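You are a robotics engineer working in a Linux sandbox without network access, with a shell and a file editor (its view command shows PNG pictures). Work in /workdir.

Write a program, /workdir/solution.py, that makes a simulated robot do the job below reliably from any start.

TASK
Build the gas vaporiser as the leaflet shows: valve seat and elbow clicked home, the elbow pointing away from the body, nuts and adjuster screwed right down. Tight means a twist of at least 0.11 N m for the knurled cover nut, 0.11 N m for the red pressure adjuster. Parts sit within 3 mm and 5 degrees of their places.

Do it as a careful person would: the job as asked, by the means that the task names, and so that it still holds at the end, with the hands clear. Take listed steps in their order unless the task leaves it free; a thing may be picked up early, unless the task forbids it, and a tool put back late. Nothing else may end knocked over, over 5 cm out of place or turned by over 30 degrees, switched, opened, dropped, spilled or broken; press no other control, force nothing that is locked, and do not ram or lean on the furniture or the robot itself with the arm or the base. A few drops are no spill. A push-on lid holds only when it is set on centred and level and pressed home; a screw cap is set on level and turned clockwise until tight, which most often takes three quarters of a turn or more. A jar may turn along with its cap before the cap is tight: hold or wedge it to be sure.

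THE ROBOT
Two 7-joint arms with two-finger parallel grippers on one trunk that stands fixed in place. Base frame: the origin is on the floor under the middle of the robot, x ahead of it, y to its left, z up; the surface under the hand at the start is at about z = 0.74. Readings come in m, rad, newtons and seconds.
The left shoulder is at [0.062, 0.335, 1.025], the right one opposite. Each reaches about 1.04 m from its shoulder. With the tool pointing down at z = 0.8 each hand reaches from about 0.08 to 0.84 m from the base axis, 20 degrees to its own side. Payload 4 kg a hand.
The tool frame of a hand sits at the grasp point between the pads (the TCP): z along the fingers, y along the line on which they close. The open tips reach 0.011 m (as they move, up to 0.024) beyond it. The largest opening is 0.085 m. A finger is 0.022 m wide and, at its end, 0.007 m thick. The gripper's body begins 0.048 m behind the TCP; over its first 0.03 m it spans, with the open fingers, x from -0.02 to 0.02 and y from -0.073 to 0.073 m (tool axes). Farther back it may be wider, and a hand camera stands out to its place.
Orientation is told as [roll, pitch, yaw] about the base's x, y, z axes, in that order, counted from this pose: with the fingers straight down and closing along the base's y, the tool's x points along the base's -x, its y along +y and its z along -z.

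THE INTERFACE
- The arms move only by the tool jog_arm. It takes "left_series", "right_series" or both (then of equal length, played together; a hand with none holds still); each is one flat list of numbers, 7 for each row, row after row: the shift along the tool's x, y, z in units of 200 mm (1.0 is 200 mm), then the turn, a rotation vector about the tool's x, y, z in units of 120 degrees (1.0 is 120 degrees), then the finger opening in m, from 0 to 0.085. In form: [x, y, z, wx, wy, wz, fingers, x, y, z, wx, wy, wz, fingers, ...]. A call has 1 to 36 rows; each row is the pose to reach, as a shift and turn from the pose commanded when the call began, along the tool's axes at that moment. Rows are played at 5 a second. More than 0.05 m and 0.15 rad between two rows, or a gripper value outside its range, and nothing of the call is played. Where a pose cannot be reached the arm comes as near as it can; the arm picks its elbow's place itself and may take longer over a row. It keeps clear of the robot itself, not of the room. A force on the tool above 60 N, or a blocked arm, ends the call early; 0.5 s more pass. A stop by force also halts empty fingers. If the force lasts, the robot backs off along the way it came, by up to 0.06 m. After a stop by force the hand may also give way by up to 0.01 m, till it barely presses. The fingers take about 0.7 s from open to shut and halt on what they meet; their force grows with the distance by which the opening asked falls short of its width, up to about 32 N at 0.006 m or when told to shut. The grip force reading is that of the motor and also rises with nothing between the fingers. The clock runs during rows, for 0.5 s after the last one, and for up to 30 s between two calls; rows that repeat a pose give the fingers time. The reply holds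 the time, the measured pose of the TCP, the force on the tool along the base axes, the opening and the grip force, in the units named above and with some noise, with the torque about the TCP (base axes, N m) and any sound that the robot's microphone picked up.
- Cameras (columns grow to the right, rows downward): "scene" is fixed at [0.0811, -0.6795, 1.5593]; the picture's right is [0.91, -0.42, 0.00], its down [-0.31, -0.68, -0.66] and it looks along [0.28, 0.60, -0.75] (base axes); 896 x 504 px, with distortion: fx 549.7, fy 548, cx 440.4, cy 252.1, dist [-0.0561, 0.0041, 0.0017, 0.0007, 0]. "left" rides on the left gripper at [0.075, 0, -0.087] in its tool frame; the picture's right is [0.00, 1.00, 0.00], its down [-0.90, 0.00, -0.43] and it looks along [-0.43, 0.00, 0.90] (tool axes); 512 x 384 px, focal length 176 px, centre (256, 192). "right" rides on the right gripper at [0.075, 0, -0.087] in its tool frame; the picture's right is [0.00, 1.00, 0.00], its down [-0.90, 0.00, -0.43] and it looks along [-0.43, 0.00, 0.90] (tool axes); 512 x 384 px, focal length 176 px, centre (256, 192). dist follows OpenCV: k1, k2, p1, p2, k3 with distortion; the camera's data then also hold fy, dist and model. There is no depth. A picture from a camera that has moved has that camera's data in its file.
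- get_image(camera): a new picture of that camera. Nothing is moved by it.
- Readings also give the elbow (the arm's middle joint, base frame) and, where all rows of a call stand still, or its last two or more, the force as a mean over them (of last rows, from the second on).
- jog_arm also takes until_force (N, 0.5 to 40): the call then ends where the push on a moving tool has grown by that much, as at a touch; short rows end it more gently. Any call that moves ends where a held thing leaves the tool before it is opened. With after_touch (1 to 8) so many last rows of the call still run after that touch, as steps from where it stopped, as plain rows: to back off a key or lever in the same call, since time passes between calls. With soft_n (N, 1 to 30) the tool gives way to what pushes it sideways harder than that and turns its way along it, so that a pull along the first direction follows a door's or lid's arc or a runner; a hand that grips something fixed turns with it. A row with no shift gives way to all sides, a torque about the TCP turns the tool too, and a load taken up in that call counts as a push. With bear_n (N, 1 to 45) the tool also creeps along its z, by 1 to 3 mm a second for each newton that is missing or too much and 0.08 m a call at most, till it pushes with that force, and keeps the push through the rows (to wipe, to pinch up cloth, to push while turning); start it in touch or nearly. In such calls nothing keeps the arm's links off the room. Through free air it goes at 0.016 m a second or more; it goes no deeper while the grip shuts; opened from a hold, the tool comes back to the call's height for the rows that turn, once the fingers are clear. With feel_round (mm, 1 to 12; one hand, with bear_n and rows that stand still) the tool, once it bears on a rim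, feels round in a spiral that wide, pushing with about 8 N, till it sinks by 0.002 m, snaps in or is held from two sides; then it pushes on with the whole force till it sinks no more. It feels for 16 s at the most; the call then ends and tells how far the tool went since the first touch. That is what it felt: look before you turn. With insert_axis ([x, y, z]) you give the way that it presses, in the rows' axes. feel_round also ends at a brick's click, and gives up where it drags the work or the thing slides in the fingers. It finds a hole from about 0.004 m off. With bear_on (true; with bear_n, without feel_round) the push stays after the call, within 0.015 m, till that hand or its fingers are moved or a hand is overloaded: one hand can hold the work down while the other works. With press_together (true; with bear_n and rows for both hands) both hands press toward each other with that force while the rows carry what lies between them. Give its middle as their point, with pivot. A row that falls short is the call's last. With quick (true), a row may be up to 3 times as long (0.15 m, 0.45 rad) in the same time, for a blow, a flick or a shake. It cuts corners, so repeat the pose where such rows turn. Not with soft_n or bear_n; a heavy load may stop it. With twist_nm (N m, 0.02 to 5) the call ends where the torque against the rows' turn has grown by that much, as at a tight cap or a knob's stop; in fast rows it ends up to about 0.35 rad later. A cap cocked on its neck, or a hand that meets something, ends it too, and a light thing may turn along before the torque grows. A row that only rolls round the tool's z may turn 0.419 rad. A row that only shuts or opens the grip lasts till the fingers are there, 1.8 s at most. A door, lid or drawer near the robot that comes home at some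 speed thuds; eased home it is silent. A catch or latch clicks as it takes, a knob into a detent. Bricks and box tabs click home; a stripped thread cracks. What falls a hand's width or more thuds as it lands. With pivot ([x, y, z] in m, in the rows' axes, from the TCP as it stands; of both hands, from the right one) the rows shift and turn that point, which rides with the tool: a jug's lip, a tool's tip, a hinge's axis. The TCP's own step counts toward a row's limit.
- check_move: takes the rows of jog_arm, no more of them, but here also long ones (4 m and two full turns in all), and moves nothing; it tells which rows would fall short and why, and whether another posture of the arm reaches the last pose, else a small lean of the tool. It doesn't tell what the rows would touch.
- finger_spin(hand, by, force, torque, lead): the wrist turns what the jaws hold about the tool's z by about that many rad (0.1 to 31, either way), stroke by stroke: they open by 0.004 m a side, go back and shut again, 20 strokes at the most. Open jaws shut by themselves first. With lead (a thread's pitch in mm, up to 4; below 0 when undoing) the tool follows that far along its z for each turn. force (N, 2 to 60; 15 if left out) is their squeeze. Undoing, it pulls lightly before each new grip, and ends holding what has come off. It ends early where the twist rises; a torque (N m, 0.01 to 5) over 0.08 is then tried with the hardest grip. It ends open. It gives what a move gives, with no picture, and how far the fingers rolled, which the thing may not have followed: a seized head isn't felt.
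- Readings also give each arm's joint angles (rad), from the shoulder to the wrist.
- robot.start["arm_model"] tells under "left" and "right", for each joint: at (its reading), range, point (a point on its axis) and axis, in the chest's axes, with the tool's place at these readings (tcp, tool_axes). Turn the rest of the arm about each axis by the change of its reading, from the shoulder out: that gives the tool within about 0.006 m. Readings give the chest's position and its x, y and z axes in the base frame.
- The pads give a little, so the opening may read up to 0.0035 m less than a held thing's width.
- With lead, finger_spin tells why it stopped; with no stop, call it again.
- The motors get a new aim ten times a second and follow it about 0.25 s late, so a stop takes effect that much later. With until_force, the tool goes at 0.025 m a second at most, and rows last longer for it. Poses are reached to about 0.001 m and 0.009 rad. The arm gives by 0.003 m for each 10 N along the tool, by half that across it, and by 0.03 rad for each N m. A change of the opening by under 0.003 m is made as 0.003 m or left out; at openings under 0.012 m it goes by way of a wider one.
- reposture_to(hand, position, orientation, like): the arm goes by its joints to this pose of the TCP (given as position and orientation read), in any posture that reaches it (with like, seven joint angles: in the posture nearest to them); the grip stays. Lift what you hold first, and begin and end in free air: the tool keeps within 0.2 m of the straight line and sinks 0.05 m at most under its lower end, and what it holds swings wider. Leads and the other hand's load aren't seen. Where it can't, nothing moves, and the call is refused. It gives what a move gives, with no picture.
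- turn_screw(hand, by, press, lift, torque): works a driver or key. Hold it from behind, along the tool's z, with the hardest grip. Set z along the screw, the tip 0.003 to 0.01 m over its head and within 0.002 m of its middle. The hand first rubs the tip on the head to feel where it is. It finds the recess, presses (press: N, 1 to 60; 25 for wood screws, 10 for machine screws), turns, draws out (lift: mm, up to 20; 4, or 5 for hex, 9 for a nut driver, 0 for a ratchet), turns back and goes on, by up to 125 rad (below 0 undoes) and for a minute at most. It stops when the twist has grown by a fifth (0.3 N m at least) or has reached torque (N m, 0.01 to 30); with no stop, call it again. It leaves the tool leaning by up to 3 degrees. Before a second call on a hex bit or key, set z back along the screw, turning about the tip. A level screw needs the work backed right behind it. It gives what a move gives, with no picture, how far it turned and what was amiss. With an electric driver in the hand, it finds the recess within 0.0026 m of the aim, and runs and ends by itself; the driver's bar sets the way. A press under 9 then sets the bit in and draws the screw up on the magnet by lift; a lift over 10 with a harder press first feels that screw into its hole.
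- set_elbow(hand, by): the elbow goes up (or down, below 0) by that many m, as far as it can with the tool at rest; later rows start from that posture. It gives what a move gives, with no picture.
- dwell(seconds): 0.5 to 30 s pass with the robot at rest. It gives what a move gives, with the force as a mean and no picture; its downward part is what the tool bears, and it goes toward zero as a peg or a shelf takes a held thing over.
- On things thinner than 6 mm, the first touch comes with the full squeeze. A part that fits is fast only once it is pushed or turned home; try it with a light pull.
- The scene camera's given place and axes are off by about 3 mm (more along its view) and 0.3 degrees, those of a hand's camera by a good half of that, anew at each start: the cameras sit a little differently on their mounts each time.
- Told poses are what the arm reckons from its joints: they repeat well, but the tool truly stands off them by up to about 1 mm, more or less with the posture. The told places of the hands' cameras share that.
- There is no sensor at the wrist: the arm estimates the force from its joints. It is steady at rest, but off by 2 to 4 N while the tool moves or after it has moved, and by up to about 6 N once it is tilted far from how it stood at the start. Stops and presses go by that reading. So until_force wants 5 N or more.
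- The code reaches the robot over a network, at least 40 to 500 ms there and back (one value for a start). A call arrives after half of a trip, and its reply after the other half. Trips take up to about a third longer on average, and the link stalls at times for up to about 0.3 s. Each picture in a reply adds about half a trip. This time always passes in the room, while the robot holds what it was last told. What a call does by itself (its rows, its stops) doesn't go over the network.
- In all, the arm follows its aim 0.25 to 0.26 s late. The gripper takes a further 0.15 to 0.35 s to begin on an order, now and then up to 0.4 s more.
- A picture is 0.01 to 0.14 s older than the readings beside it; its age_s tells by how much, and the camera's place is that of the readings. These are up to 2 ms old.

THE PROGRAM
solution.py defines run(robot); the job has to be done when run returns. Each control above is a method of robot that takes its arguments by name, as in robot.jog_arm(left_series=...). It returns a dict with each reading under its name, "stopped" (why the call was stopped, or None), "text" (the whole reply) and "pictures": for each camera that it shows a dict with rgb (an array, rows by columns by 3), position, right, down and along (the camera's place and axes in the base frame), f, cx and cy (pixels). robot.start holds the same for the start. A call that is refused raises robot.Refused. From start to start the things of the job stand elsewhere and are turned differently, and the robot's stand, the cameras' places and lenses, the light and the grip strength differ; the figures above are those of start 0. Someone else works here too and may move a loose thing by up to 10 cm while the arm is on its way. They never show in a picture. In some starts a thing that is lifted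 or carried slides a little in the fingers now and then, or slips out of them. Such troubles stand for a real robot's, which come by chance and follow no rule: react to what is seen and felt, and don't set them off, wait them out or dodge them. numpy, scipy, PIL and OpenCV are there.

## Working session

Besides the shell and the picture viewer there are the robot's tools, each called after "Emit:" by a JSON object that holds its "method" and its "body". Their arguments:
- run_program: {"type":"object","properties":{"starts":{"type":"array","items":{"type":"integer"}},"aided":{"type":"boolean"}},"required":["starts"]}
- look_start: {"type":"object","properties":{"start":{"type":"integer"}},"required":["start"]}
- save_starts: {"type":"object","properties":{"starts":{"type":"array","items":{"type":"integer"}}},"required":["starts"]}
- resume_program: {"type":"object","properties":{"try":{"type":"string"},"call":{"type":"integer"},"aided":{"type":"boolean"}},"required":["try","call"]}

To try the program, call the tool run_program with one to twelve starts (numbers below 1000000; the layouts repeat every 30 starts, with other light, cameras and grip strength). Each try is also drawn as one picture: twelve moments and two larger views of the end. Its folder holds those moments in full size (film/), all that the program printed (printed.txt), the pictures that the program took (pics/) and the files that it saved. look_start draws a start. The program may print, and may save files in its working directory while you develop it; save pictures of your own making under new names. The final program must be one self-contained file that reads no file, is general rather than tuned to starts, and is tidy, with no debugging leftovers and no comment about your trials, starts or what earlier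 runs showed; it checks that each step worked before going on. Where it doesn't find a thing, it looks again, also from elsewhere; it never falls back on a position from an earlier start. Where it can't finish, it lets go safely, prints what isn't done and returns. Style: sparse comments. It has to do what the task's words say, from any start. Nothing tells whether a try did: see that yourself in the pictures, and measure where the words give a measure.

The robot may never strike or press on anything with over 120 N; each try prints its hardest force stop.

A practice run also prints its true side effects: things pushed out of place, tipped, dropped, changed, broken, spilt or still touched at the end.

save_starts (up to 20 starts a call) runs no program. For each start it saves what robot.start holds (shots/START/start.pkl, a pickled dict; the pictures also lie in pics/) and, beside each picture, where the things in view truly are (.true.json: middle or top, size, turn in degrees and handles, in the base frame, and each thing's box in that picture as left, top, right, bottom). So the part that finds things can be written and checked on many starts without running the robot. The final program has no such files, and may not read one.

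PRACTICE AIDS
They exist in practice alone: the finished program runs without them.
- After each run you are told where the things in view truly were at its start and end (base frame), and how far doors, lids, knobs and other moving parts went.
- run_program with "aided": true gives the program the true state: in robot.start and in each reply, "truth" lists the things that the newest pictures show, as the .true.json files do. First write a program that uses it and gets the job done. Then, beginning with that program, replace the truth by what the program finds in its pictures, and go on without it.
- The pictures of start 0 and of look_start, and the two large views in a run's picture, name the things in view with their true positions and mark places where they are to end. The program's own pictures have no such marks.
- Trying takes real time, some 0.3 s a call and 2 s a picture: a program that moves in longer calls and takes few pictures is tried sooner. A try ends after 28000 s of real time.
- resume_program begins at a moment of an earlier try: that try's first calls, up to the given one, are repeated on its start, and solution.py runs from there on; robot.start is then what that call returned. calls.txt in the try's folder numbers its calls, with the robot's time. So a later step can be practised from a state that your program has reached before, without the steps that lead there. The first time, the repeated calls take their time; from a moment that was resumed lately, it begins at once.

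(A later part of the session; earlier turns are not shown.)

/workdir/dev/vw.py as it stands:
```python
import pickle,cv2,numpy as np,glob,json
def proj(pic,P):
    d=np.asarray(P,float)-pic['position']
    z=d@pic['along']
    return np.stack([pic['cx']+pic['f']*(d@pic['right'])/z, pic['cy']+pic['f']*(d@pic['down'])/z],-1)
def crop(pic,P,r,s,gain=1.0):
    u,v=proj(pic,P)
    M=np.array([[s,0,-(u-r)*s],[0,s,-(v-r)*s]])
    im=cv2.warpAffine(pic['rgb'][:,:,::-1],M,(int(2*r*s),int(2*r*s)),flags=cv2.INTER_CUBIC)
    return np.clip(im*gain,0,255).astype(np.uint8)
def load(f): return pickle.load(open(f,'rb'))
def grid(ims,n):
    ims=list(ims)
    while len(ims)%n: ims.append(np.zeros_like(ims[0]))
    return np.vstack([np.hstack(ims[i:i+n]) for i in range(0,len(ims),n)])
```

View /workdir/v/a.png

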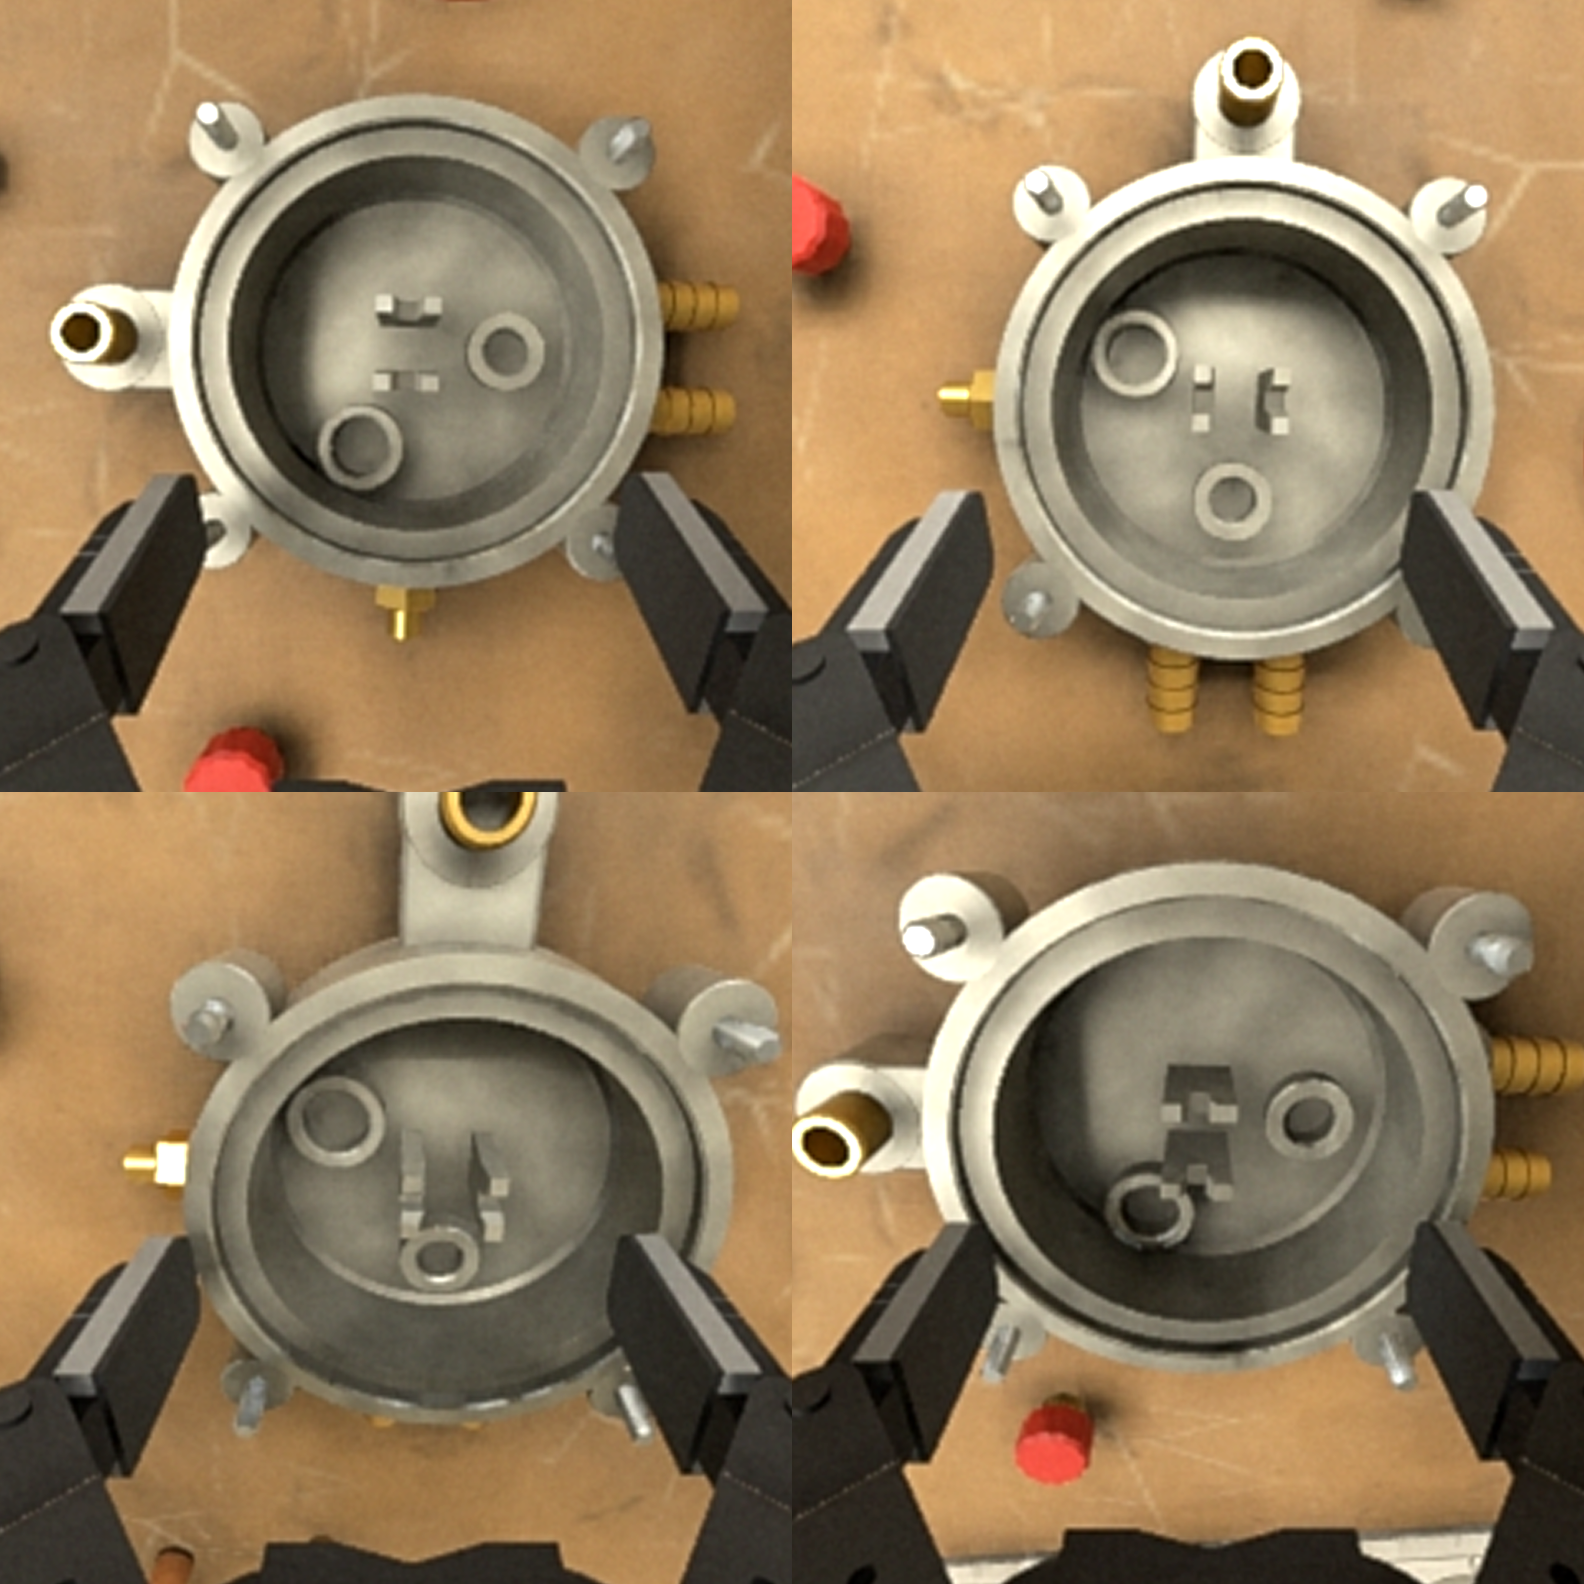

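```bash
cd /workdir; python3 - <<'E'
import sys; sys.path.insert(0,'dev')
from vw import *
P=dict(filter=[0.609, 0.237, 0.751],rocker=[0.659, 0.358, 0.745],seat=[0.547, 0.228, 0.748],spring=[0.44, 0.311, 0.755],nylon=[0.355, 0.239, 0.747],dia=[0.342, 0.06, 0.749])
ims=[]
for i in (0,1):
  for k,p in P.items():
    r={'dia':120,'rocker':60}.get(k,40)/(1+i*0.6)
    ims.append(cv2.resize(crop(load(f'runs/004_start3/{k}{i}.pkl')['pic'],p,r,130/r,1.3),(260,260)))
cv2.imwrite('v/a.png',grid(ims,6))
E
```

```text
(no output)
```

View /workdir/v/a.png

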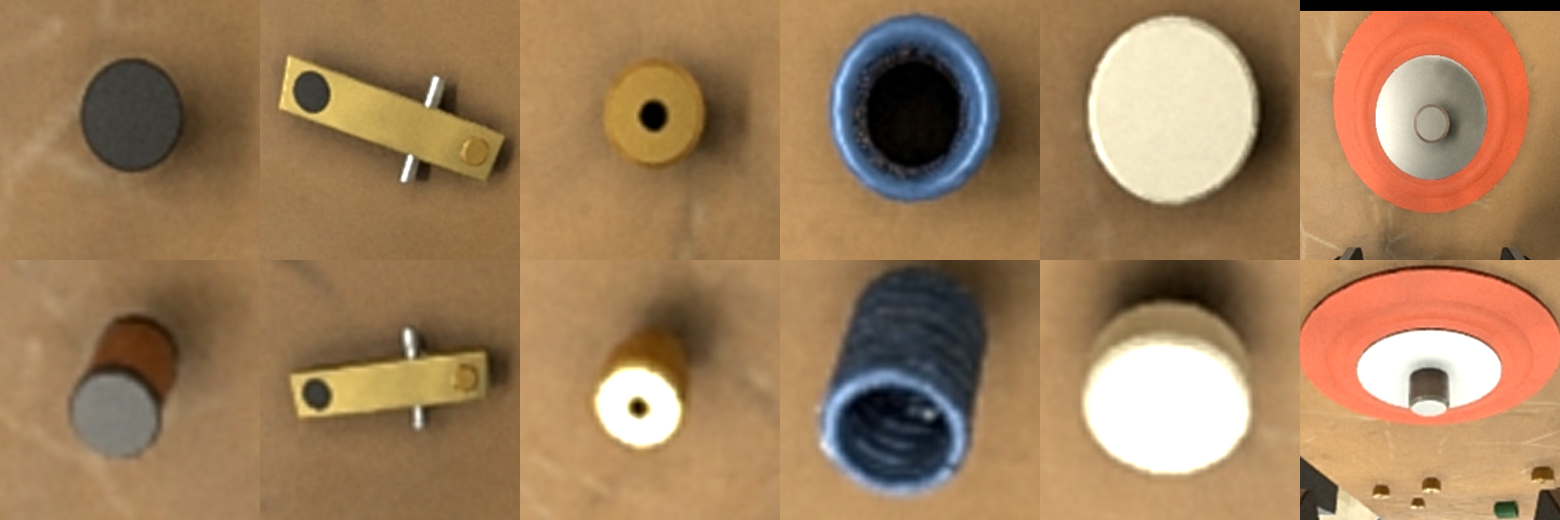

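```bash
cd /workdir; cat > dev/base.py <<'E'
import numpy as np, cv2, pickle, json
from scipy.spatial.transform import Rotation as Rot

R0 = np.diag([-1.0, 1.0, -1.0])
CAM_P = np.array([0.075, 0, -0.087])
UP = np.array([0, 0, 1.0])
D = np.radians

def rot(v): return cv2.Rodrigues(np.asarray(v, float))[0]
def rotvec(R): return Rot.from_matrix(R).as_rotvec()
def rz(a): return rot([0, 0, a])
def ry(a): return rot([0, a, 0])
def rx(a): return rot([a, 0, 0])
def down(yaw=0, pitch=0): return rz(yaw) @ ry(-pitch) @ R0
def wrap(a): return (a + np.pi) % (2 * np.pi) - np.pi
def unit(v): return v / np.linalg.norm(v)

class Chain:
    def __init__(s, start, h):
        m = start['arm_model'][h]
        C = np.array(start['chest axes']).T; o = np.array(start['chest position'])
        s.q0 = np.array(m['at']); s.lo, s.hi = np.array(m['range']).T
        s.pt = np.array(m['point']) @ C.T + o
        s.ax = np.array([unit(a) for a in np.array(m['axis']) @ C.T])
        s.p0 = C @ m['tcp'] + o
        s.R0 = Rot.from_matrix(C @ np.array(m['tool_axes']).T).as_matrix()
    def fk(s, q):
        R = np.eye(3); t = np.zeros(3); P = []; A = []
        for i in range(7):
            P.append(R @ s.pt[i] + t); A.append(R @ s.ax[i])
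            Q = rot(s.ax[i] * (q[i] - s.q0[i]))
            t = t + R @ (s.pt[i] - Q @ s.pt[i]); R = R @ Q
        return R @ s.p0 + t, R @ s.R0, np.array(P), np.array(A)

class Rig:
    def __init__(s, robot):
        s.r = robot; s.last = robot.start
        s.w = {h: min(0.085, robot.start[h + '_width']) for h in ('left', 'right')}
        s.n = 0
    def pose(s, h):
        return np.array(s.last[h + '_position']), Rot.from_euler('xyz', s.last[h + '_orientation']).as_matrix() @ R0
    def rows(s, h, p, R, w=None, step=0.04, astep=0.13, hold=0):
        p0, Ra = s.pose(h)
        if R is None: R = Ra
        if w is None: w = s.w[h]
        d = Ra.T @ (np.array(p) - p0); v = Rot.from_matrix(Ra.T @ R).as_rotvec()
        n = int(max(1, np.ceil(np.linalg.norm(d) / step), np.ceil(np.linalg.norm(v) / astep)))
        return [list(d * k / 0.2) + list(v * k / np.radians(120)) + [w] for k in list(np.arange(1, n + 1) / n) + [1] * hold]
    def go(s, h, p, R=None, w=None, step=0.04, astep=0.13, hold=0, **kw):
        if R is None: R = s.pose(h)[1]
        while True:
            rows = s.rows(h, p, R, w, step, astep, hold)
            s.last = s.r.jog_arm(**{h + '_series': [float(x) for r in rows[:36] for x in r]}, **kw)
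            if w is not None: s.w[h] = w
            if len(rows) <= 36 or s.last['stopped']: break
        if s.last['stopped']: print('stopped', s.last['stopped'])
        return s.last
    def grip(s, h, w, n=1):
        s.w[h] = w
        s.last = s.r.jog_arm(**{h + '_series': [0, 0, 0, 0, 0, 0, w] * n})
        return s.last
    def repo(s, h, p, R, like=None):
        kw = {} if like is None else dict(like=[float(x) for x in like])
        s.last = s.r.reposture_to(hand=h, position=[float(x) for x in p], orientation=[float(x) for x in Rot.from_matrix(R @ R0).as_euler('xyz')], **kw)
        return s.last
    def snap(s, cam, name=None):
        r = s.r.get_image(camera=cam)
        pic = r['pictures'][cam]
        s.n += 1
        if name:
            pickle.dump(dict(pic=pic, truth=r.get('truth'), pose={h: s.pose(h) for h in ('left', 'right')}, w={h: s.last[h+'_width'] for h in ('left', 'right')}), open(name + '.pkl', 'wb'))
        return pic
    def show(s, h, tag=''):
        L = s.last
        print(tag, L['time'], L[h+'_position'], L[h+'_orientation'], 'F', L[h+'_contact_force'], 'T', L[h+'_ft_torque'], 'w', L[h+'_width'], L[h+'_grip_force'], 'q', L[h+'_joint angles'])
E
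cat > dev/e3.py <<'E'
def run(robot):
    g = Rig(robot)
    T={}
    for t in robot.start['truth']: T.setdefault(t['name'],[]).append(t)
    h='right'
    g.go('left',[0.40,0.30,0.95],down(D(60)))
    g.repo(h,[0.45,-0.3,0.9],down(D(-90))); g.show(h,'repo')
    for i in range(3):
        g.last=robot.dwell(seconds=0.5); g.show(h,'dwell')
    for d in (0.0003,0.0003,0.0003,0.0003,-0.0003,-0.0003,-0.0003,-0.0003,0.001,0.001,-0.001,-0.001):
        g.last=robot.jog_arm(right_series=[d/0.2,0,0,0,0,0,0.085]); g.show(h,d)
    for i in range(5):
        g.go(h,[0.5,-0.25,0.85],down(D(-90))); g.show(h,'conv')
    # camera of the left hand looks sideways at the right hand's tips
    S=np.array([0.42,-0.10,0.92])
    RL=down(D(90),D(-45))
    look=RL@np.array([-0.43,0,0.9])
    print(look)
    RL=down(D(-90+180),D(-100))
    print(robot.check_move(left_series=[0,0,0,0,0,0,0.085])['text'])
    def view(h,p,yaw,pitch,dist,name,off=0):
        R=down(yaw,pitch)
        a=pitch+np.radians(25.5)-off
        d=rz(yaw)@np.array([np.sin(a),0,-np.cos(a)])
        cam=np.array(p)-d*dist
        tcp=cam-R@CAM_P
        g.go(h,[tcp[0],tcp[1],max(0.86,tcp[2])],R)
        g.go(h,tcp,R,hold=1)
        g.show(h,name)
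        g.snap(h,name)
        g.go(h,[tcp[0],tcp[1],max(0.86,tcp[2])],R)
    for nm,k in (('knurled cover nut','nut'),('red pressure adjuster','adj'),('black tower cover','cover'),('green outlet elbow','elbow')):
        p=np.array(T[nm][1 if k=='nut' else 0]['centre'])
        if k=='adj': continue
        view(h,p,D(-90),0,0.14 if k=='cover' else 0.115,k+'0',off=np.radians(25.5))
        view(h,p,D(-90),np.radians(45),0.17 if k=='cover' else 0.14,k+'1',off=np.radians(5))
        view(h,p,D(-170),np.radians(-25),0.17 if k=='cover' else 0.14,k+'2',off=np.radians(0))
E
cat dev/base.py dev/e3.py > solution.py
```

```text
(no output)
```

Emit:
{"method": "run_program", "body": {"starts": [3], "aided": true}}

```text
start 3: the program ran to its end; ended at 83 s after 59 calls; force stops 0; side effects: none; picture: runs/005_start3/film.png
truly, at the start (base frame, m): vaporiser body middle [0.514, 0.04, 0.768], turned -92.0 degrees; bronze filter thimble middle [0.609, 0.237, 0.751], turned 152.0 degrees; valve rocker middle [0.659, 0.358, 0.745], turned 72.0 degrees; orange bossed diaphragm middle [0.342, 0.06, 0.749], turned -178.0 degrees; blue main spring middle [0.44, 0.311, 0.755], turned -2.0 degrees; nylon spring seat middle [0.355, 0.239, 0.747], turned -144.0 degrees; black tower cover middle [0.565, -0.167, 0.764], turned 140.0 degrees; brass valve seat middle [0.547, 0.228, 0.748], turned 89.0 degrees; knurled cover nut middle [0.447, -0.095, 0.746], turned 35.0 degrees; knurled cover nut middle [0.348, -0.141, 0.746], turned -16.0 degrees; knurled cover nut middle [0.291, -0.178, 0.746], turned 130.0 degrees; knurled cover nut middle [0.333, -0.266, 0.746], turned -84.0 degrees; red pressure adjuster middle [0.626, -0.007, 0.751], turned -5.0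 degrees; green outlet elbow middle [0.468, -0.296, 0.751], turned -59.0 degrees; vaporiser leaflet middle [0.802, 0.062, 0.873], turned -84.0 degrees
truly, at the end (base frame, m): vaporiser body middle [0.514, 0.04, 0.768], turned -92.0 degrees; bronze filter thimble middle [0.609, 0.237, 0.751], turned 152.0 degrees; valve rocker middle [0.659, 0.358, 0.745], turned 72.0 degrees; orange bossed diaphragm middle [0.342, 0.06, 0.749], turned -178.0 degrees; blue main spring middle [0.44, 0.311, 0.755], turned -2.0 degrees; nylon spring seat middle [0.355, 0.239, 0.747], turned -144.0 degrees; black tower cover middle [0.565, -0.167, 0.764], turned 140.0 degrees; brass valve seat middle [0.547, 0.228, 0.748], turned 89.0 degrees; knurled cover nut middle [0.447, -0.095, 0.746], turned 35.0 degrees; knurled cover nut middle [0.348, -0.141, 0.746], turned -16.0 degrees; knurled cover nut middle [0.291, -0.178, 0.746], turned 130.0 degrees; knurled cover nut middle [0.333, -0.266, 0.746], turned -84.0 degrees; red pressure adjuster middle [0.626, -0.007, 0.751], turned -5.0 degrees; green outlet elbow middle [0.468, -0.296, 0.751], turned -59.0 degrees
.2, -1.3, -0.7] T [0.07, -0.14, 0.07] w 0.0852 0.1 q [-0.063, 0.386, -0.178, 1.906, 0.084, 0.859, 1.417]
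conv 22.7 [0.5006, -0.2498, 0.8492] [-0.004, -0.005, -1.569] F [-2.3, -0.9, 0.8] T [0.09, -0.39, 0.13] w 0.0852 0.1 q [0.073, 0.576, -0.157, 1.782, 0.126, 0.799, 1.278]
conv 23.6 [0.4999, -0.2501, 0.8506] [0.009, 0.004, -1.578] F [-1.4, -1.4, 0.2] T [0.12, -0.21, 0.1] w 0.0852 0.1 q [0.065, 0.565, -0.161, 1.796, 0.119, 0.78, 1.279]
conv 24.5 [0.4994, -0.25, 0.8498] [-0.002, -0.003, -1.569] F [-1.0, -1.9, 1.0] T [0.12, -0.02, 0.21] w 0.0852 0.0 q [0.072, 0.572, -0.159, 1.785, 0.126, 0.796, 1.279]
conv 25.4 [0.4996, -0.2501, 0.8498] [0.0, -0.003, -1.569] F [-1.1, -1.9, 1.0] T [0.12, -0.03, 0.19] w 0.0852 0.1 q [0.07, 0.572, -0.159, 1.785, 0.126, 0.796, 1.279]
conv 26.4 [0.5008, -0.2502, 0.8507] [0.0, 0.005, -1.569] F [-2.0, -1.9, 0.6] T [0.08, -0.07, 0.04] w 0.0852 0.2 q [0.059, 0.571, -0.166, 1.784, 0.119, 0.796, 1.29]
[-2.03499673e-17 -3.32340187e-01 -9.40452019e-01]
every row is in reach
nut0 29.7 [0.3496, -0.2162, 0.7741] [0.0, 0.003, -1.569] F [0.4, -1.5, 0.3] T [0.11, 0.21, -0.04] w 0.0852 0.0 q [0.29, 0.552, -0.101, 2.295, 0.171, 0.302, 1.033]
nut1 34.8 [0.3489, -0.128, 0.7947] [0.004, -0.789, -1.576] F [-1.7, -1.3, 4.4] T [0.58, -0.13, 0.14] w 0.0852 0.0 q [0.993, 0.932, 0.04, 1.627, 0.405, 1.29, 0.353]
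nut2 43.8 [0.3186, -0.1459, 0.8565] [-0.002, 0.436, -2.965] F [-2.2, -3.6, 0.5] T [0.38, -0.15, 0.36] w 0.0852 0.0 q [0.052, 0.473, -1.089, 2.531, 1.546, 0.737, -2.255]
cover0 50.3 [0.5643, -0.2423, 0.8171] [0.0, 0.0, -1.572] F [0.2, -0.7, 1.1] T [0.03, 0.1, 0.09] w 0.0852 0.1 q [-0.44, 1.164, -1.297, 1.557, 1.147, 1.326, 0.562]
cover1 55.0 [0.5644, -0.1272, 0.826] [-0.007, -0.784, -1.562] F [-2.1, -0.9, 5.2] T [0.47, -0.17, 0.26] w 0.0852 0.2 q [0.452, 1.246, -0.695, 0.92, 1.101, 1.862, 0.518]
cover2 61.3 [0.5353, -0.1728, 0.823] [0.002, 0.433, -2.965] F [-1.7, -2.9, 0.3] T [0.41, -0.1, 0.24] w 0.0852 0.1 q [0.234, 0.572, -0.183, 2.08, 1.225, 0.19, -1.37]
elbow0 67.3 [0.4673, -0.3714, 0.7783] [0.0, -0.003, -1.574] F [0.3, -1.8, 1.2] T [0.22, 0.18, 0.14] w 0.0852 0.1 q [-0.768, 0.997, -1.096, 1.951, 1.121, 0.981, 0.665]
elbow1 72.6 [0.468, -0.2836, 0.801] [0.0, -0.785, -1.569] F [-3.1, -1.2, 4.0] T [0.57, -0.17, 0.51] w 0.0852 0.1 q [0.122, 1.066, -0.768, 1.7, 1.136, 1.588, 0.148]
elbow2 80.2 [0.439, -0.3012, 0.7808] [-0.008, 0.436, -2.969] F [-1.8, -3.5, 0.2] T [0.43, -0.05, 0.19] w 0.0852 0.1 q [-0.567, 0.78, -0.819, 2.478, 2.276, 0.597, -2.049]
```

```bash
cd /workdir; head -21 runs/005_start3/printed.txt; python3 - <<'E'
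import sys; sys.path.insert(0,'dev')
from vw import *
P=dict(nut=[0.348, -0.141, 0.746],cover=[0.565, -0.167, 0.764],elbow=[0.468, -0.296, 0.751])
ims=[]
for k,p in P.items():
  for i in (0,1,2):
    r={'cover':140,'elbow':65}.get(k,30)/(1+min(i,1)*0.45)
    ims.append(cv2.resize(crop(load(f'runs/005_start3/{k}{i}.pkl')['pic'],p,r,200/r,1.5),(400,400)))
cv2.imwrite('v/a.png',grid(ims,3))
E
```

```text
repo 6.5 [0.4503, -0.3, 0.9001] [-0.002, 0.004, -1.569] F [-1.7, -0.4, -0.2] T [0.08, -0.26, 0.0] w 0.0852 0.1 q [-0.063, 0.386, -0.176, 1.906, 0.082, 0.859, 1.417]
dwell 7.7 [0.4501, -0.2999, 0.9002] [-0.002, 0.003, -1.567] F [-1.9, -0.5, -0.4] T [0.08, -0.31, 0.0] w 0.0852 0.1 q [-0.063, 0.386, -0.176, 1.906, 0.084, 0.859, 1.419]
dwell 8.9 [0.4501, -0.2999, 0.9001] [-0.002, 0.003, -1.567] F [-1.8, -0.5, -0.3] T [0.08, -0.29, 0.0] w 0.0852 0.1 q [-0.063, 0.386, -0.176, 1.906, 0.084, 0.859, 1.419]
dwell 10.2 [0.4501, -0.2999, 0.9001] [-0.002, 0.003, -1.567] F [-1.8, -0.4, -0.3] T [0.06, -0.29, 0.0] w 0.0852 0.1 q [-0.063, 0.386, -0.176, 1.906, 0.084, 0.859, 1.419]
0.0003 11.1 [0.4501, -0.2999, 0.9001] [-0.002, 0.003, -1.567] F [-1.9, -0.4, -0.3] T [0.07, -0.3, 0.0] w 0.0852 0.0 q [-0.063, 0.386, -0.176, 1.906, 0.084, 0.859, 1.419]
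0.0003 12.0 [0.4501, -0.2999, 0.9001] [-0.002, 0.003, -1.567] F [-1.9, -0.5, -0.3] T [0.08, -0.3, 0.0] w 0.0852 0.0 q [-0.063, 0.386, -0.176, 1.906, 0.084, 0.859, 1.419]
0.0003 13.0 [0.45, -0.2988, 0.9003] [-0.002, 0.003, -1.567] F [-1.9, -1.1, -0.2] T [0.14, -0.33, 0.03] w 0.0852 0.0 q [-0.059, 0.386, -0.176, 1.906, 0.084, 0.859, 1.415]
0.0003 13.9 [0.45, -0.2989, 0.9002] [-0.002, 0.003, -1.567] F [-2.0, -1.0, -0.4] T [0.14, -0.33, 0.03] w 0.0852 0.1 q [-0.059, 0.386, -0.176, 1.906, 0.084, 0.859, 1.415]
-0.0003 14.8 [0.45, -0.2989, 0.9002] [-0.002, 0.003, -1.567] F [-2.0, -1.1, -0.3] T [0.15, -0.32, 0.03] w 0.0852 0.1 q [-0.059, 0.386, -0.176, 1.906, 0.084, 0.859, 1.415]
-0.0003 15.8 [0.45, -0.2989, 0.9002] [-0.002, 0.003, -1.567] F [-2.0, -0.9, -0.3] T [0.12, -0.33, 0.03] w 0.0852 0.0 q [-0.059, 0.386, -0.176, 1.906, 0.084, 0.859, 1.415]
-0.0003 16.7 [0.4499, -0.3001, 0.9002] [-0.002, 0.003, -1.567] F [-1.2, -0.5, -0.8] T [0.12, -0.18, 0.02] w 0.0852 0.0 q [-0.063, 0.386, -0.176, 1.906, 0.082, 0.859, 1.419]
-0.0003 17.6 [0.45, -0.3, 0.9003] [-0.002, 0.003, -1.567] F [-1.2, -0.4, -0.8] T [0.11, -0.18, 0.01] w 0.0852 0.0 q [-0.063, 0.386, -0.176, 1.906, 0.084, 0.859, 1.417]
0.001 18.5 [0.4503, -0.2987, 0.9004] [-0.002, 0.003, -1.567] F [-0.7, -1.2, -0.6] T [0.16, -0.03, 0.02] w 0.0852 0.0 q [-0.059, 0.386, -0.178, 1.906, 0.084, 0.859, 1.415]
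0.001 19.4 [0.45, -0.2978, 0.9001] [-0.002, 0.003, -1.567] F [-0.7, -2.0, -0.3] T [0.22, -0.06, 0.03] w 0.0852 0.1 q [-0.058, 0.386, -0.178, 1.906, 0.084, 0.859, 1.412]
-0.001 20.4 [0.45, -0.299, 0.9004] [-0.002, 0.003, -1.567] F [-0.9, -1.4, -0.8] T [0.16, -0.06, 0.09] w 0.0852 0.0 q [-0.059, 0.386, -0.178, 1.906, 0.084, 0.859, 1.415]
-0.001 21.3 [0.45, -0.3001, 0.9001] [-0.002, 0.003, -1.567] F [-1.2, -1.3, -0.7] T [0.07, -0.14, 0.07] w 0.0852 0.1 q [-0.063, 0.386, -0.178, 1.906, 0.084, 0.859, 1.417]
conv 22.7 [0.5006, -0.2498, 0.8492] [-0.004, -0.005, -1.569] F [-2.3, -0.9, 0.8] T [0.09, -0.39, 0.13] w 0.0852 0.1 q [0.073, 0.576, -0.157, 1.782, 0.126, 0.799, 1.278]
conv 23.6 [0.4999, -0.2501, 0.8506] [0.009, 0.004, -1.578] F [-1.4, -1.4, 0.2] T [0.12, -0.21, 0.1] w 0.0852 0.1 q [0.065, 0.565, -0.161, 1.796, 0.119, 0.78, 1.279]
conv 24.5 [0.4994, -0.25, 0.8498] [-0.002, -0.003, -1.569] F [-1.0, -1.9, 1.0] T [0.12, -0.02, 0.21] w 0.0852 0.0 q [0.072, 0.572, -0.159, 1.785, 0.126, 0.796, 1.279]
conv 25.4 [0.4996, -0.2501, 0.8498] [0.0, -0.003, -1.569] F [-1.1, -1.9, 1.0] T [0.12, -0.03, 0.19] w 0.0852 0.1 q [0.07, 0.572, -0.159, 1.785, 0.126, 0.796, 1.279]
conv 26.4 [0.5008, -0.2502, 0.8507] [0.0, 0.005, -1.569] F [-2.0, -1.9, 0.6] T [0.08, -0.07, 0.04] w 0.0852 0.2 q [0.059, 0.571, -0.166, 1.784, 0.119, 0.796, 1.29]
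```

View /workdir/v/a.png

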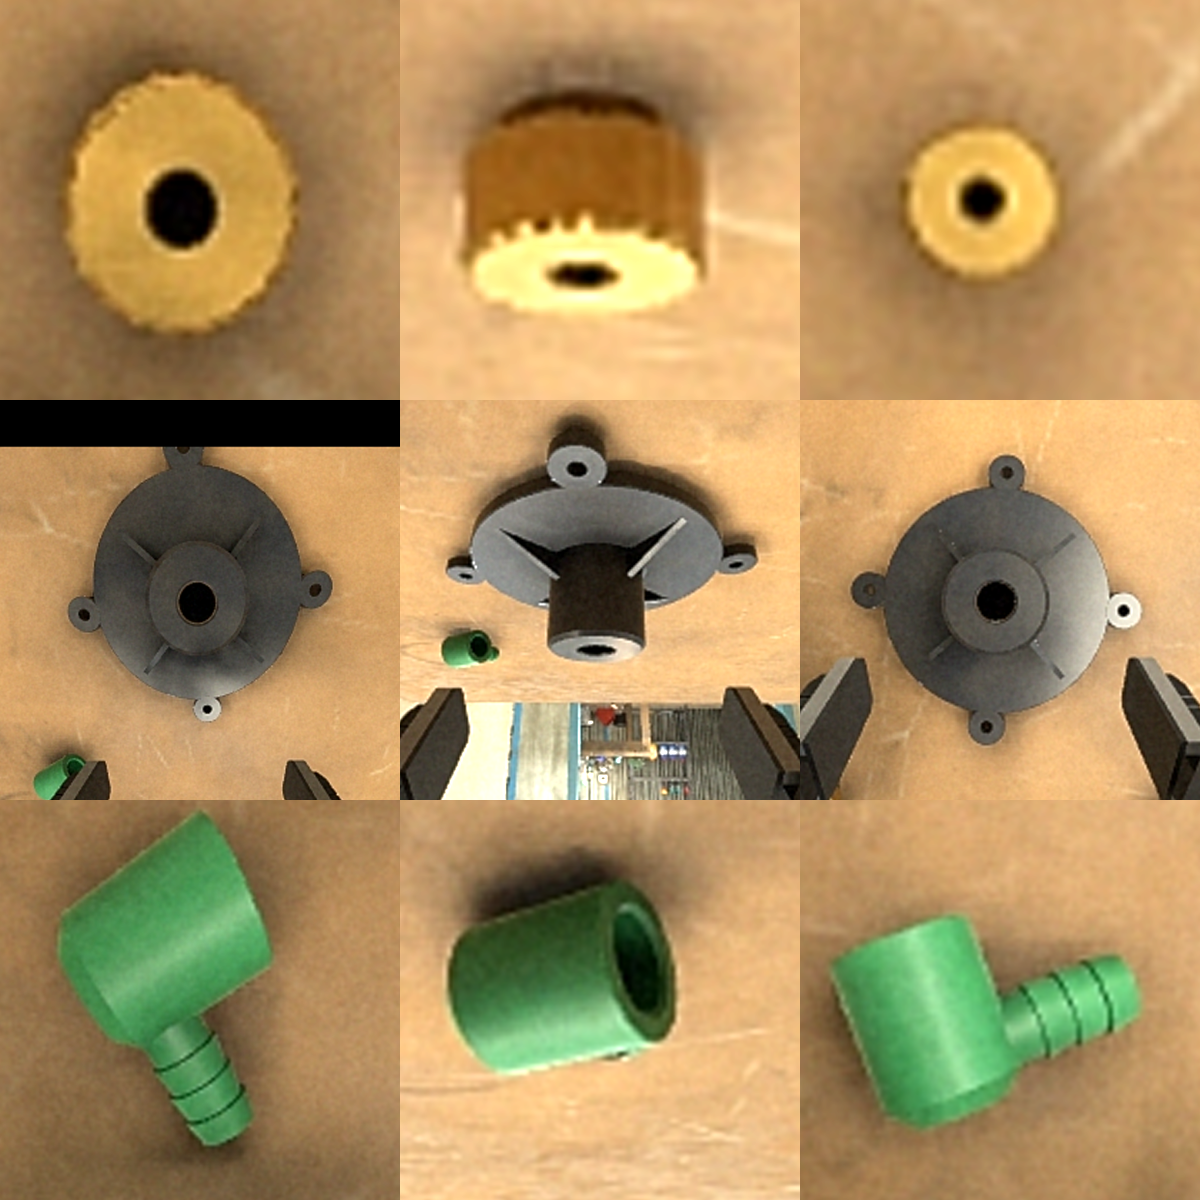

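```bash
cd /workdir; cat > dev/e4.py <<'E'
def tip(w): return 0.011+np.sqrt(0.0575**2-(0.037-(0.085-w)/2)**2)-0.044
def run(robot):
    g = Rig(robot)
    T={}
    for t in robot.start['truth']: T.setdefault(t['name'],[]).append(t)
    h='left'
    S=np.array([0.45,0.10,0.93])
    RR=down(D(-90),D(-80))
    g.go(h,[0.45,0.25,0.95],down(D(90)))
    cam=S+[0,-0.10,-0.03]
    g.repo('right',cam-RR@CAM_P,RR); g.show('right','R')
    g.go(h,[0.5,0.35,0.80],down(D(90)),w=0.0)
    g.go(h,[0.5,0.35,0.755],down(D(90)),until_force=6); g.show(h,'table'); print(g.last['text'])
    g.last=robot.dwell(seconds=0.5); g.show(h,'dwell')
    g.go(h,[0.5,0.35,0.83],down(D(90)),w=0.05)
    for nm,k,top,dep,wd in (('bronze filter thimble','filter',0.023,0.007,0.016),('valve rocker','rocker',0.009,0.007,0.012),('brass valve seat','seat',0.016,0.005,0.016),('blue main spring','spring',0.03,0.012,0.026),('nylon spring seat','nylon',0.014,0.007,0.027),('orange bossed diaphragm','dia',0.017,0.009,0.014),('red pressure adjuster','adj',0.022,0.007,0.026),('black tower cover','cover',0.049,0.012,0.04)):
        p=np.array(T[nm][0]['centre']); p[2]=0.74+top-dep+tip(wd)
        yaw=D(90)
        if k=='rocker': yaw=D(72); p[:2]+=-0.01*np.array([np.cos(yaw),np.sin(yaw)])
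        if k=='cover':
            g.go('right',g.pose('right')[0]+[-0.1,-0.2,0.1]); yaw=D(60)
        R=down(yaw)
        g.go(h,[p[0],p[1],0.86],R,w=min(0.085,wd+0.025))
        g.go(h,p,R,hold=1)
        g.snap(h,k+'pre')
        g.grip(h,0.0); g.show(h,k)
        g.go(h,[p[0],p[1],0.88],R)
        g.snap(h,k+'held')
        if k=='cover':
            g.go(h,S+[0,0.04,0],down(D(90)))
            g.go('right',cam-RR@CAM_P+[0,0,-0.02],RR)
        else:
            g.go(h,S+([0,0.03,0] if k=='dia' else 0),down(D(90)))
        g.snap('right',k+'side')
        if k=='rocker':
            g.go(h,S,down(D(180-20)))
            g.snap('right',k+'side2')
            g.go(h,S,down(D(90)))
        g.go(h,S+[0,0,0.06],down(D(90)))
        g.snap('right',k+'under')
        if k=='cover': break
        g.go(h,[p[0],p[1],0.88],R)
        g.go(h,p+[0,0,0.0005],R)
        g.grip(h,wd+0.02)
        g.go(h,[p[0],p[1],0.86],R)
E
cat dev/base.py dev/e4.py > solution.py
```

```text
(no output)
```

Emit:
{"method": "run_program", "body": {"starts": [3], "aided": true}}

```text
start 3: the program ran to its end; ended at 168 s after 119 calls; force stops 0; side effects: vr cover is still touched; vr body is still touched; picture: runs/006_start3/film.png
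truly, at the start (base frame, m): vaporiser body middle [0.514, 0.04, 0.768], turned -92.0 degrees; bronze filter thimble middle [0.609, 0.237, 0.751], turned 152.0 degrees; valve rocker middle [0.659, 0.358, 0.745], turned 72.0 degrees; orange bossed diaphragm middle [0.342, 0.06, 0.749], turned -178.0 degrees; blue main spring middle [0.44, 0.311, 0.755], turned -2.0 degrees; nylon spring seat middle [0.355, 0.239, 0.747], turned -144.0 degrees; black tower cover middle [0.565, -0.167, 0.764], turned 140.0 degrees; brass valve seat middle [0.547, 0.228, 0.748], turned 89.0 degrees; knurled cover nut middle [0.447, -0.095, 0.746], turned 35.0 degrees; knurled cover nut middle [0.348, -0.141, 0.746], turned -16.0 degrees; knurled cover nut middle [0.291, -0.178, 0.746], turned 130.0 degrees; knurled cover nut middle [0.333, -0.266, 0.746], turned -84.0 degrees; red pressure adjuster middle [0.626, -0.007, 0.751], turned -5.0 degrees; green outlet elbow middle [0.468, -0.296, 0.751], turned -59.0 degrees; vaporiser leaflet middle [0.802, 0.062, 0.873], turned -84.0 degrees
truly, at the end (base frame, m): vaporiser body middle [0.515, 0.041, 0.768], turned -92.0 degrees; bronze filter thimble middle [0.629, 0.304, 0.751], turned 152.0 degrees; valve rocker middle [0.659, 0.356, 0.745], turned 72.0 degrees; orange bossed diaphragm middle [0.342, 0.059, 0.749], turned -173.0 degrees; blue main spring middle [0.441, 0.309, 0.755], turned -2.0 degrees; nylon spring seat middle [0.355, 0.239, 0.747], turned -145.0 degrees; black tower cover middle [0.451, 0.101, 0.955], turned 170.0 degrees; brass valve seat middle [0.547, 0.228, 0.748], turned 89.0 degrees; knurled cover nut middle [0.447, -0.095, 0.746], turned 35.0 degrees; knurled cover nut middle [0.348, -0.141, 0.746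], turned -16.0 degrees; knurled cover nut middle [0.291, -0.178, 0.746], turned 130.0 degrees; knurled cover nut middle [0.333, -0.266, 0.746], turned -84.0 degrees; red pressure adjuster middle [0.626, -0.005, 0.751], turned -13.0 degrees; green outlet elbow middle [0.468, -0.296, 0.751], turned -59.0 degrees; vaporiser leaflet middle [0.802, 0.062, 0.873], turned -84.0 degrees
.05] w 0.0 21.1 q [-0.162, 0.73, -0.169, 1.871, 0.213, 0.56, 1.419]
time: 12.7
left_position: [0.4997, 0.3501, 0.7639]
left_orientation: [0.002, 0.0, 1.576]
left_contact_force: [-0.2, -1.2, 1.2]
left_ft_torque: [0.11, 0.04, 0.05]
left_width: 0.0
left_grip_force: 21.1
left_joint angles: [-0.162, 0.73, -0.169, 1.871, 0.213, 0.56, 1.419]
left_elbow: [0.3349, 0.3812, 1.3389]
right_position: [0.4499, 0.0726, 0.8105]
right_orientation: [-0.017, 1.396, -1.59]
right_contact_force: [-3.7, -5.3, -2.2]
right_ft_torque: [0.46, 0.08, -0.46]
right_width: 0.0852
right_grip_force: 0.1
right_joint angles: [-0.503, 1.798, -1.222, 1.888, -0.297, 0.126, 2.22]
right_elbow: [0.416, -0.536, 0.9361]
left joints allow a turn about the tool's z of: [2.443, -5.76]
chest position: [-0.0001, 0.0001, 1.0249]
chest axes: [[1.0, 0.0, 0.0], [0.0, 1.0, 0.0], [0.0, 0.0, 1.0]]
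stopped in row 2 (left hand): the force on the tool changed by as much as was asked; the commanded pose now lies on the row's line, as far along as the tool got
dwell 13.9 [0.4997, 0.3501, 0.7639] [0.002, -0.001, 1.576] F [0.0, -1.2, 0.4] T [0.11, 0.06, 0.05] w 0.0 22.0 q [-0.162, 0.73, -0.168, 1.871, 0.213, 0.56, 1.419]
filter 22.0 [0.6093, 0.2369, 0.7806] [-0.002, -0.004, 1.571] F [0.0, -0.6, -0.4] T [-0.02, 0.16, 0.02] w 0.0 22.3 q [0.059, 0.88, -0.195, 1.421, 0.202, 0.86, 1.253]
rocker 41.6 [0.6554, 0.3495, 0.7682] [0.004, -0.004, 1.258] F [0.7, -0.6, -0.6] T [-0.01, 0.19, 0.04] w 0.012 37.3 q [-0.159, 0.983, -0.255, 1.244, 0.265, 0.949, 1.74]
seat 67.8 [0.5476, 0.2283, 0.7758] [0.002, -0.005, 1.571] F [-0.6, -0.1, 0.1] T [-0.09, 0.03, -0.01] w 0.016 36.5 q [0.096, 0.791, -0.176, 1.653, 0.197, 0.719, 1.199]
spring 84.3 [0.4395, 0.3112, 0.7821] [0.002, -0.003, 1.569] F [-0.2, -0.8, 0.4] T [-0.03, 0.09, 0.01] w 0.0256 36.4 q [-0.065, 0.611, -0.157, 2.065, 0.202, 0.482, 1.328]
nylon 100.9 [0.3552, 0.2391, 0.7705] [0.002, 0.0, 1.571] F [0.4, -0.5, -0.1] T [-0.07, 0.15, 0.08] w 0.0264 37.0 q [0.202, 0.564, -0.122, 2.3, 0.23, 0.29, 1.044]
dia 117.3 [0.3421, 0.0613, 0.774] [-0.009, 0.009, 1.574] F [-3.1, 1.2, 4.5] T [-0.21, -0.27, 0.0] w 0.0168 36.7 q [0.632, 0.639, -0.176, 2.051, 0.241, 0.457, 0.578]
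adj 138.4 [0.6272, -0.0079, 0.7801] [0.0, 0.002, 1.574] F [0.1, -0.4, 0.1] T [0.0, 0.05, 0.11] w 0.026 36.6 q [0.45, 1.107, -0.23, 0.899, 0.223, 1.155, 0.922]
cover 159.2 [0.5656, -0.1676, 0.7996] [-0.002, 0.002, 1.049] F [0.2, 0.5, -0.3] T [-0.17, 0.15, 0.1] w 0.0432 36.4 q [0.716, 1.26, -0.291, 0.482, 0.278, 1.415, 1.243]
```

```bash
cd /workdir; python3 - <<'E'
import sys; sys.path.insert(0,'dev')
from vw import *
ims=[]
for k in ('rockerside','rockerside2','rockerunder','seatside','seatunder','springside','nylonside','nylonunder','adjside','adjunder','springunder','diaunder'):
    d=load(f'runs/006_start3/{k}.pkl')
    p=d['pose']['left'][0]+[0,0,-0.027]
    r=70 if 'rocker' in k or 'dia' in k else 50
    ims.append(cv2.resize(crop(d['pic'],p,r,190/r,1.5),(380,380)))
cv2.imwrite('v/a.png',grid(ims,4))
ims=[]
for k in ('diaside','coverside','coverunder'):
    d=load(f'runs/006_start3/{k}.pkl')
    ims.append(np.clip(d['pic']['rgb'][:260,:,::-1]*1.6,0,255).astype(np.uint8))
cv2.imwrite('v/b.png',grid(ims,3))
E
```

```text
(no output)
```

View /workdir/v/a.png

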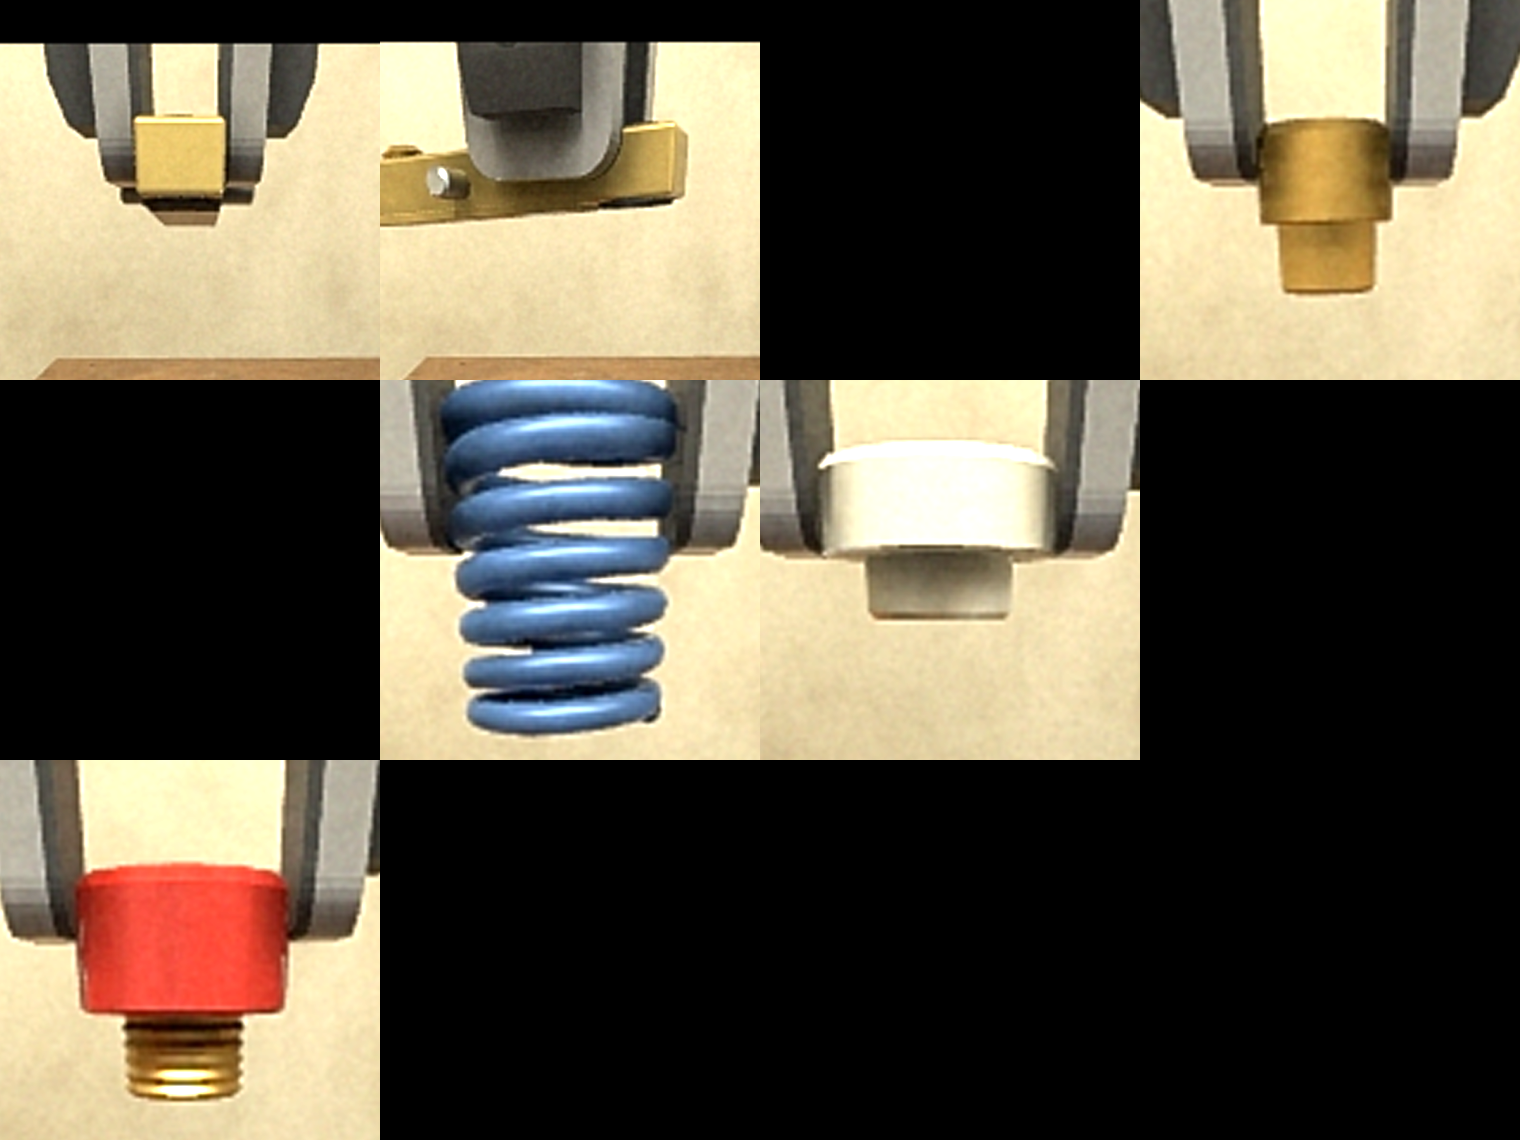

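View /workdir/v/b.png

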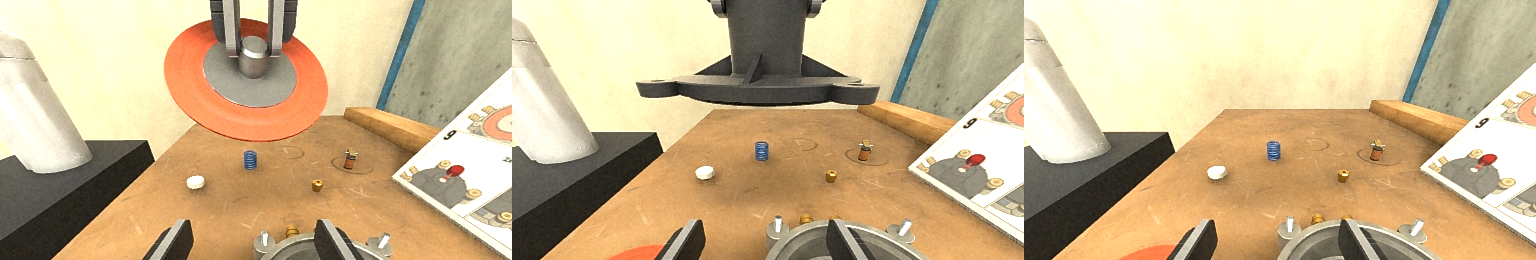

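```bash
cd /workdir; python3 - <<'E'
import sys; sys.path.insert(0,'dev')
from vw import *
ims=[]
for k in ('filterpre','rockerpre','rockerheld','seatheld','springheld','nylonheld','adjheld','diapre','diaheld','coverheld'):
    d=load(f'runs/006_start3/{k}.pkl')
    p=d['pose']['left'][0]+[0,0,-0.024]
    r=110 if 'cover' in k or 'dia' in k else 50
    ims.append(cv2.resize(crop(d['pic'],p,r,160/r,1.3),(320,320)))
cv2.imwrite('v/a.png',grid(ims,5))
E
head -3 runs/006_start3/printed.txt
```

```text
R 8.0 [0.4501, 0.0725, 0.8103] [-0.023, 1.396, -1.594] F [-3.2, -6.6, -0.9] T [0.35, 0.07, -0.43] w 0.0852 0.1 q [-0.503, 1.798, -1.222, 1.888, -0.297, 0.124, 2.22]
stopped stopped in row 2 (left hand): the force on the tool changed by as much as was asked; the commanded pose now lies on the row's line, as far along as the tool got
table 12.7 [0.4997, 0.3501, 0.7639] [0.002, 0.0, 1.576] F [-0.2, -1.2, 1.2] T [0.11, 0.04, 0.05] w 0.0 21.1 q [-0.162, 0.73, -0.169, 1.871, 0.213, 0.56, 1.419]
```

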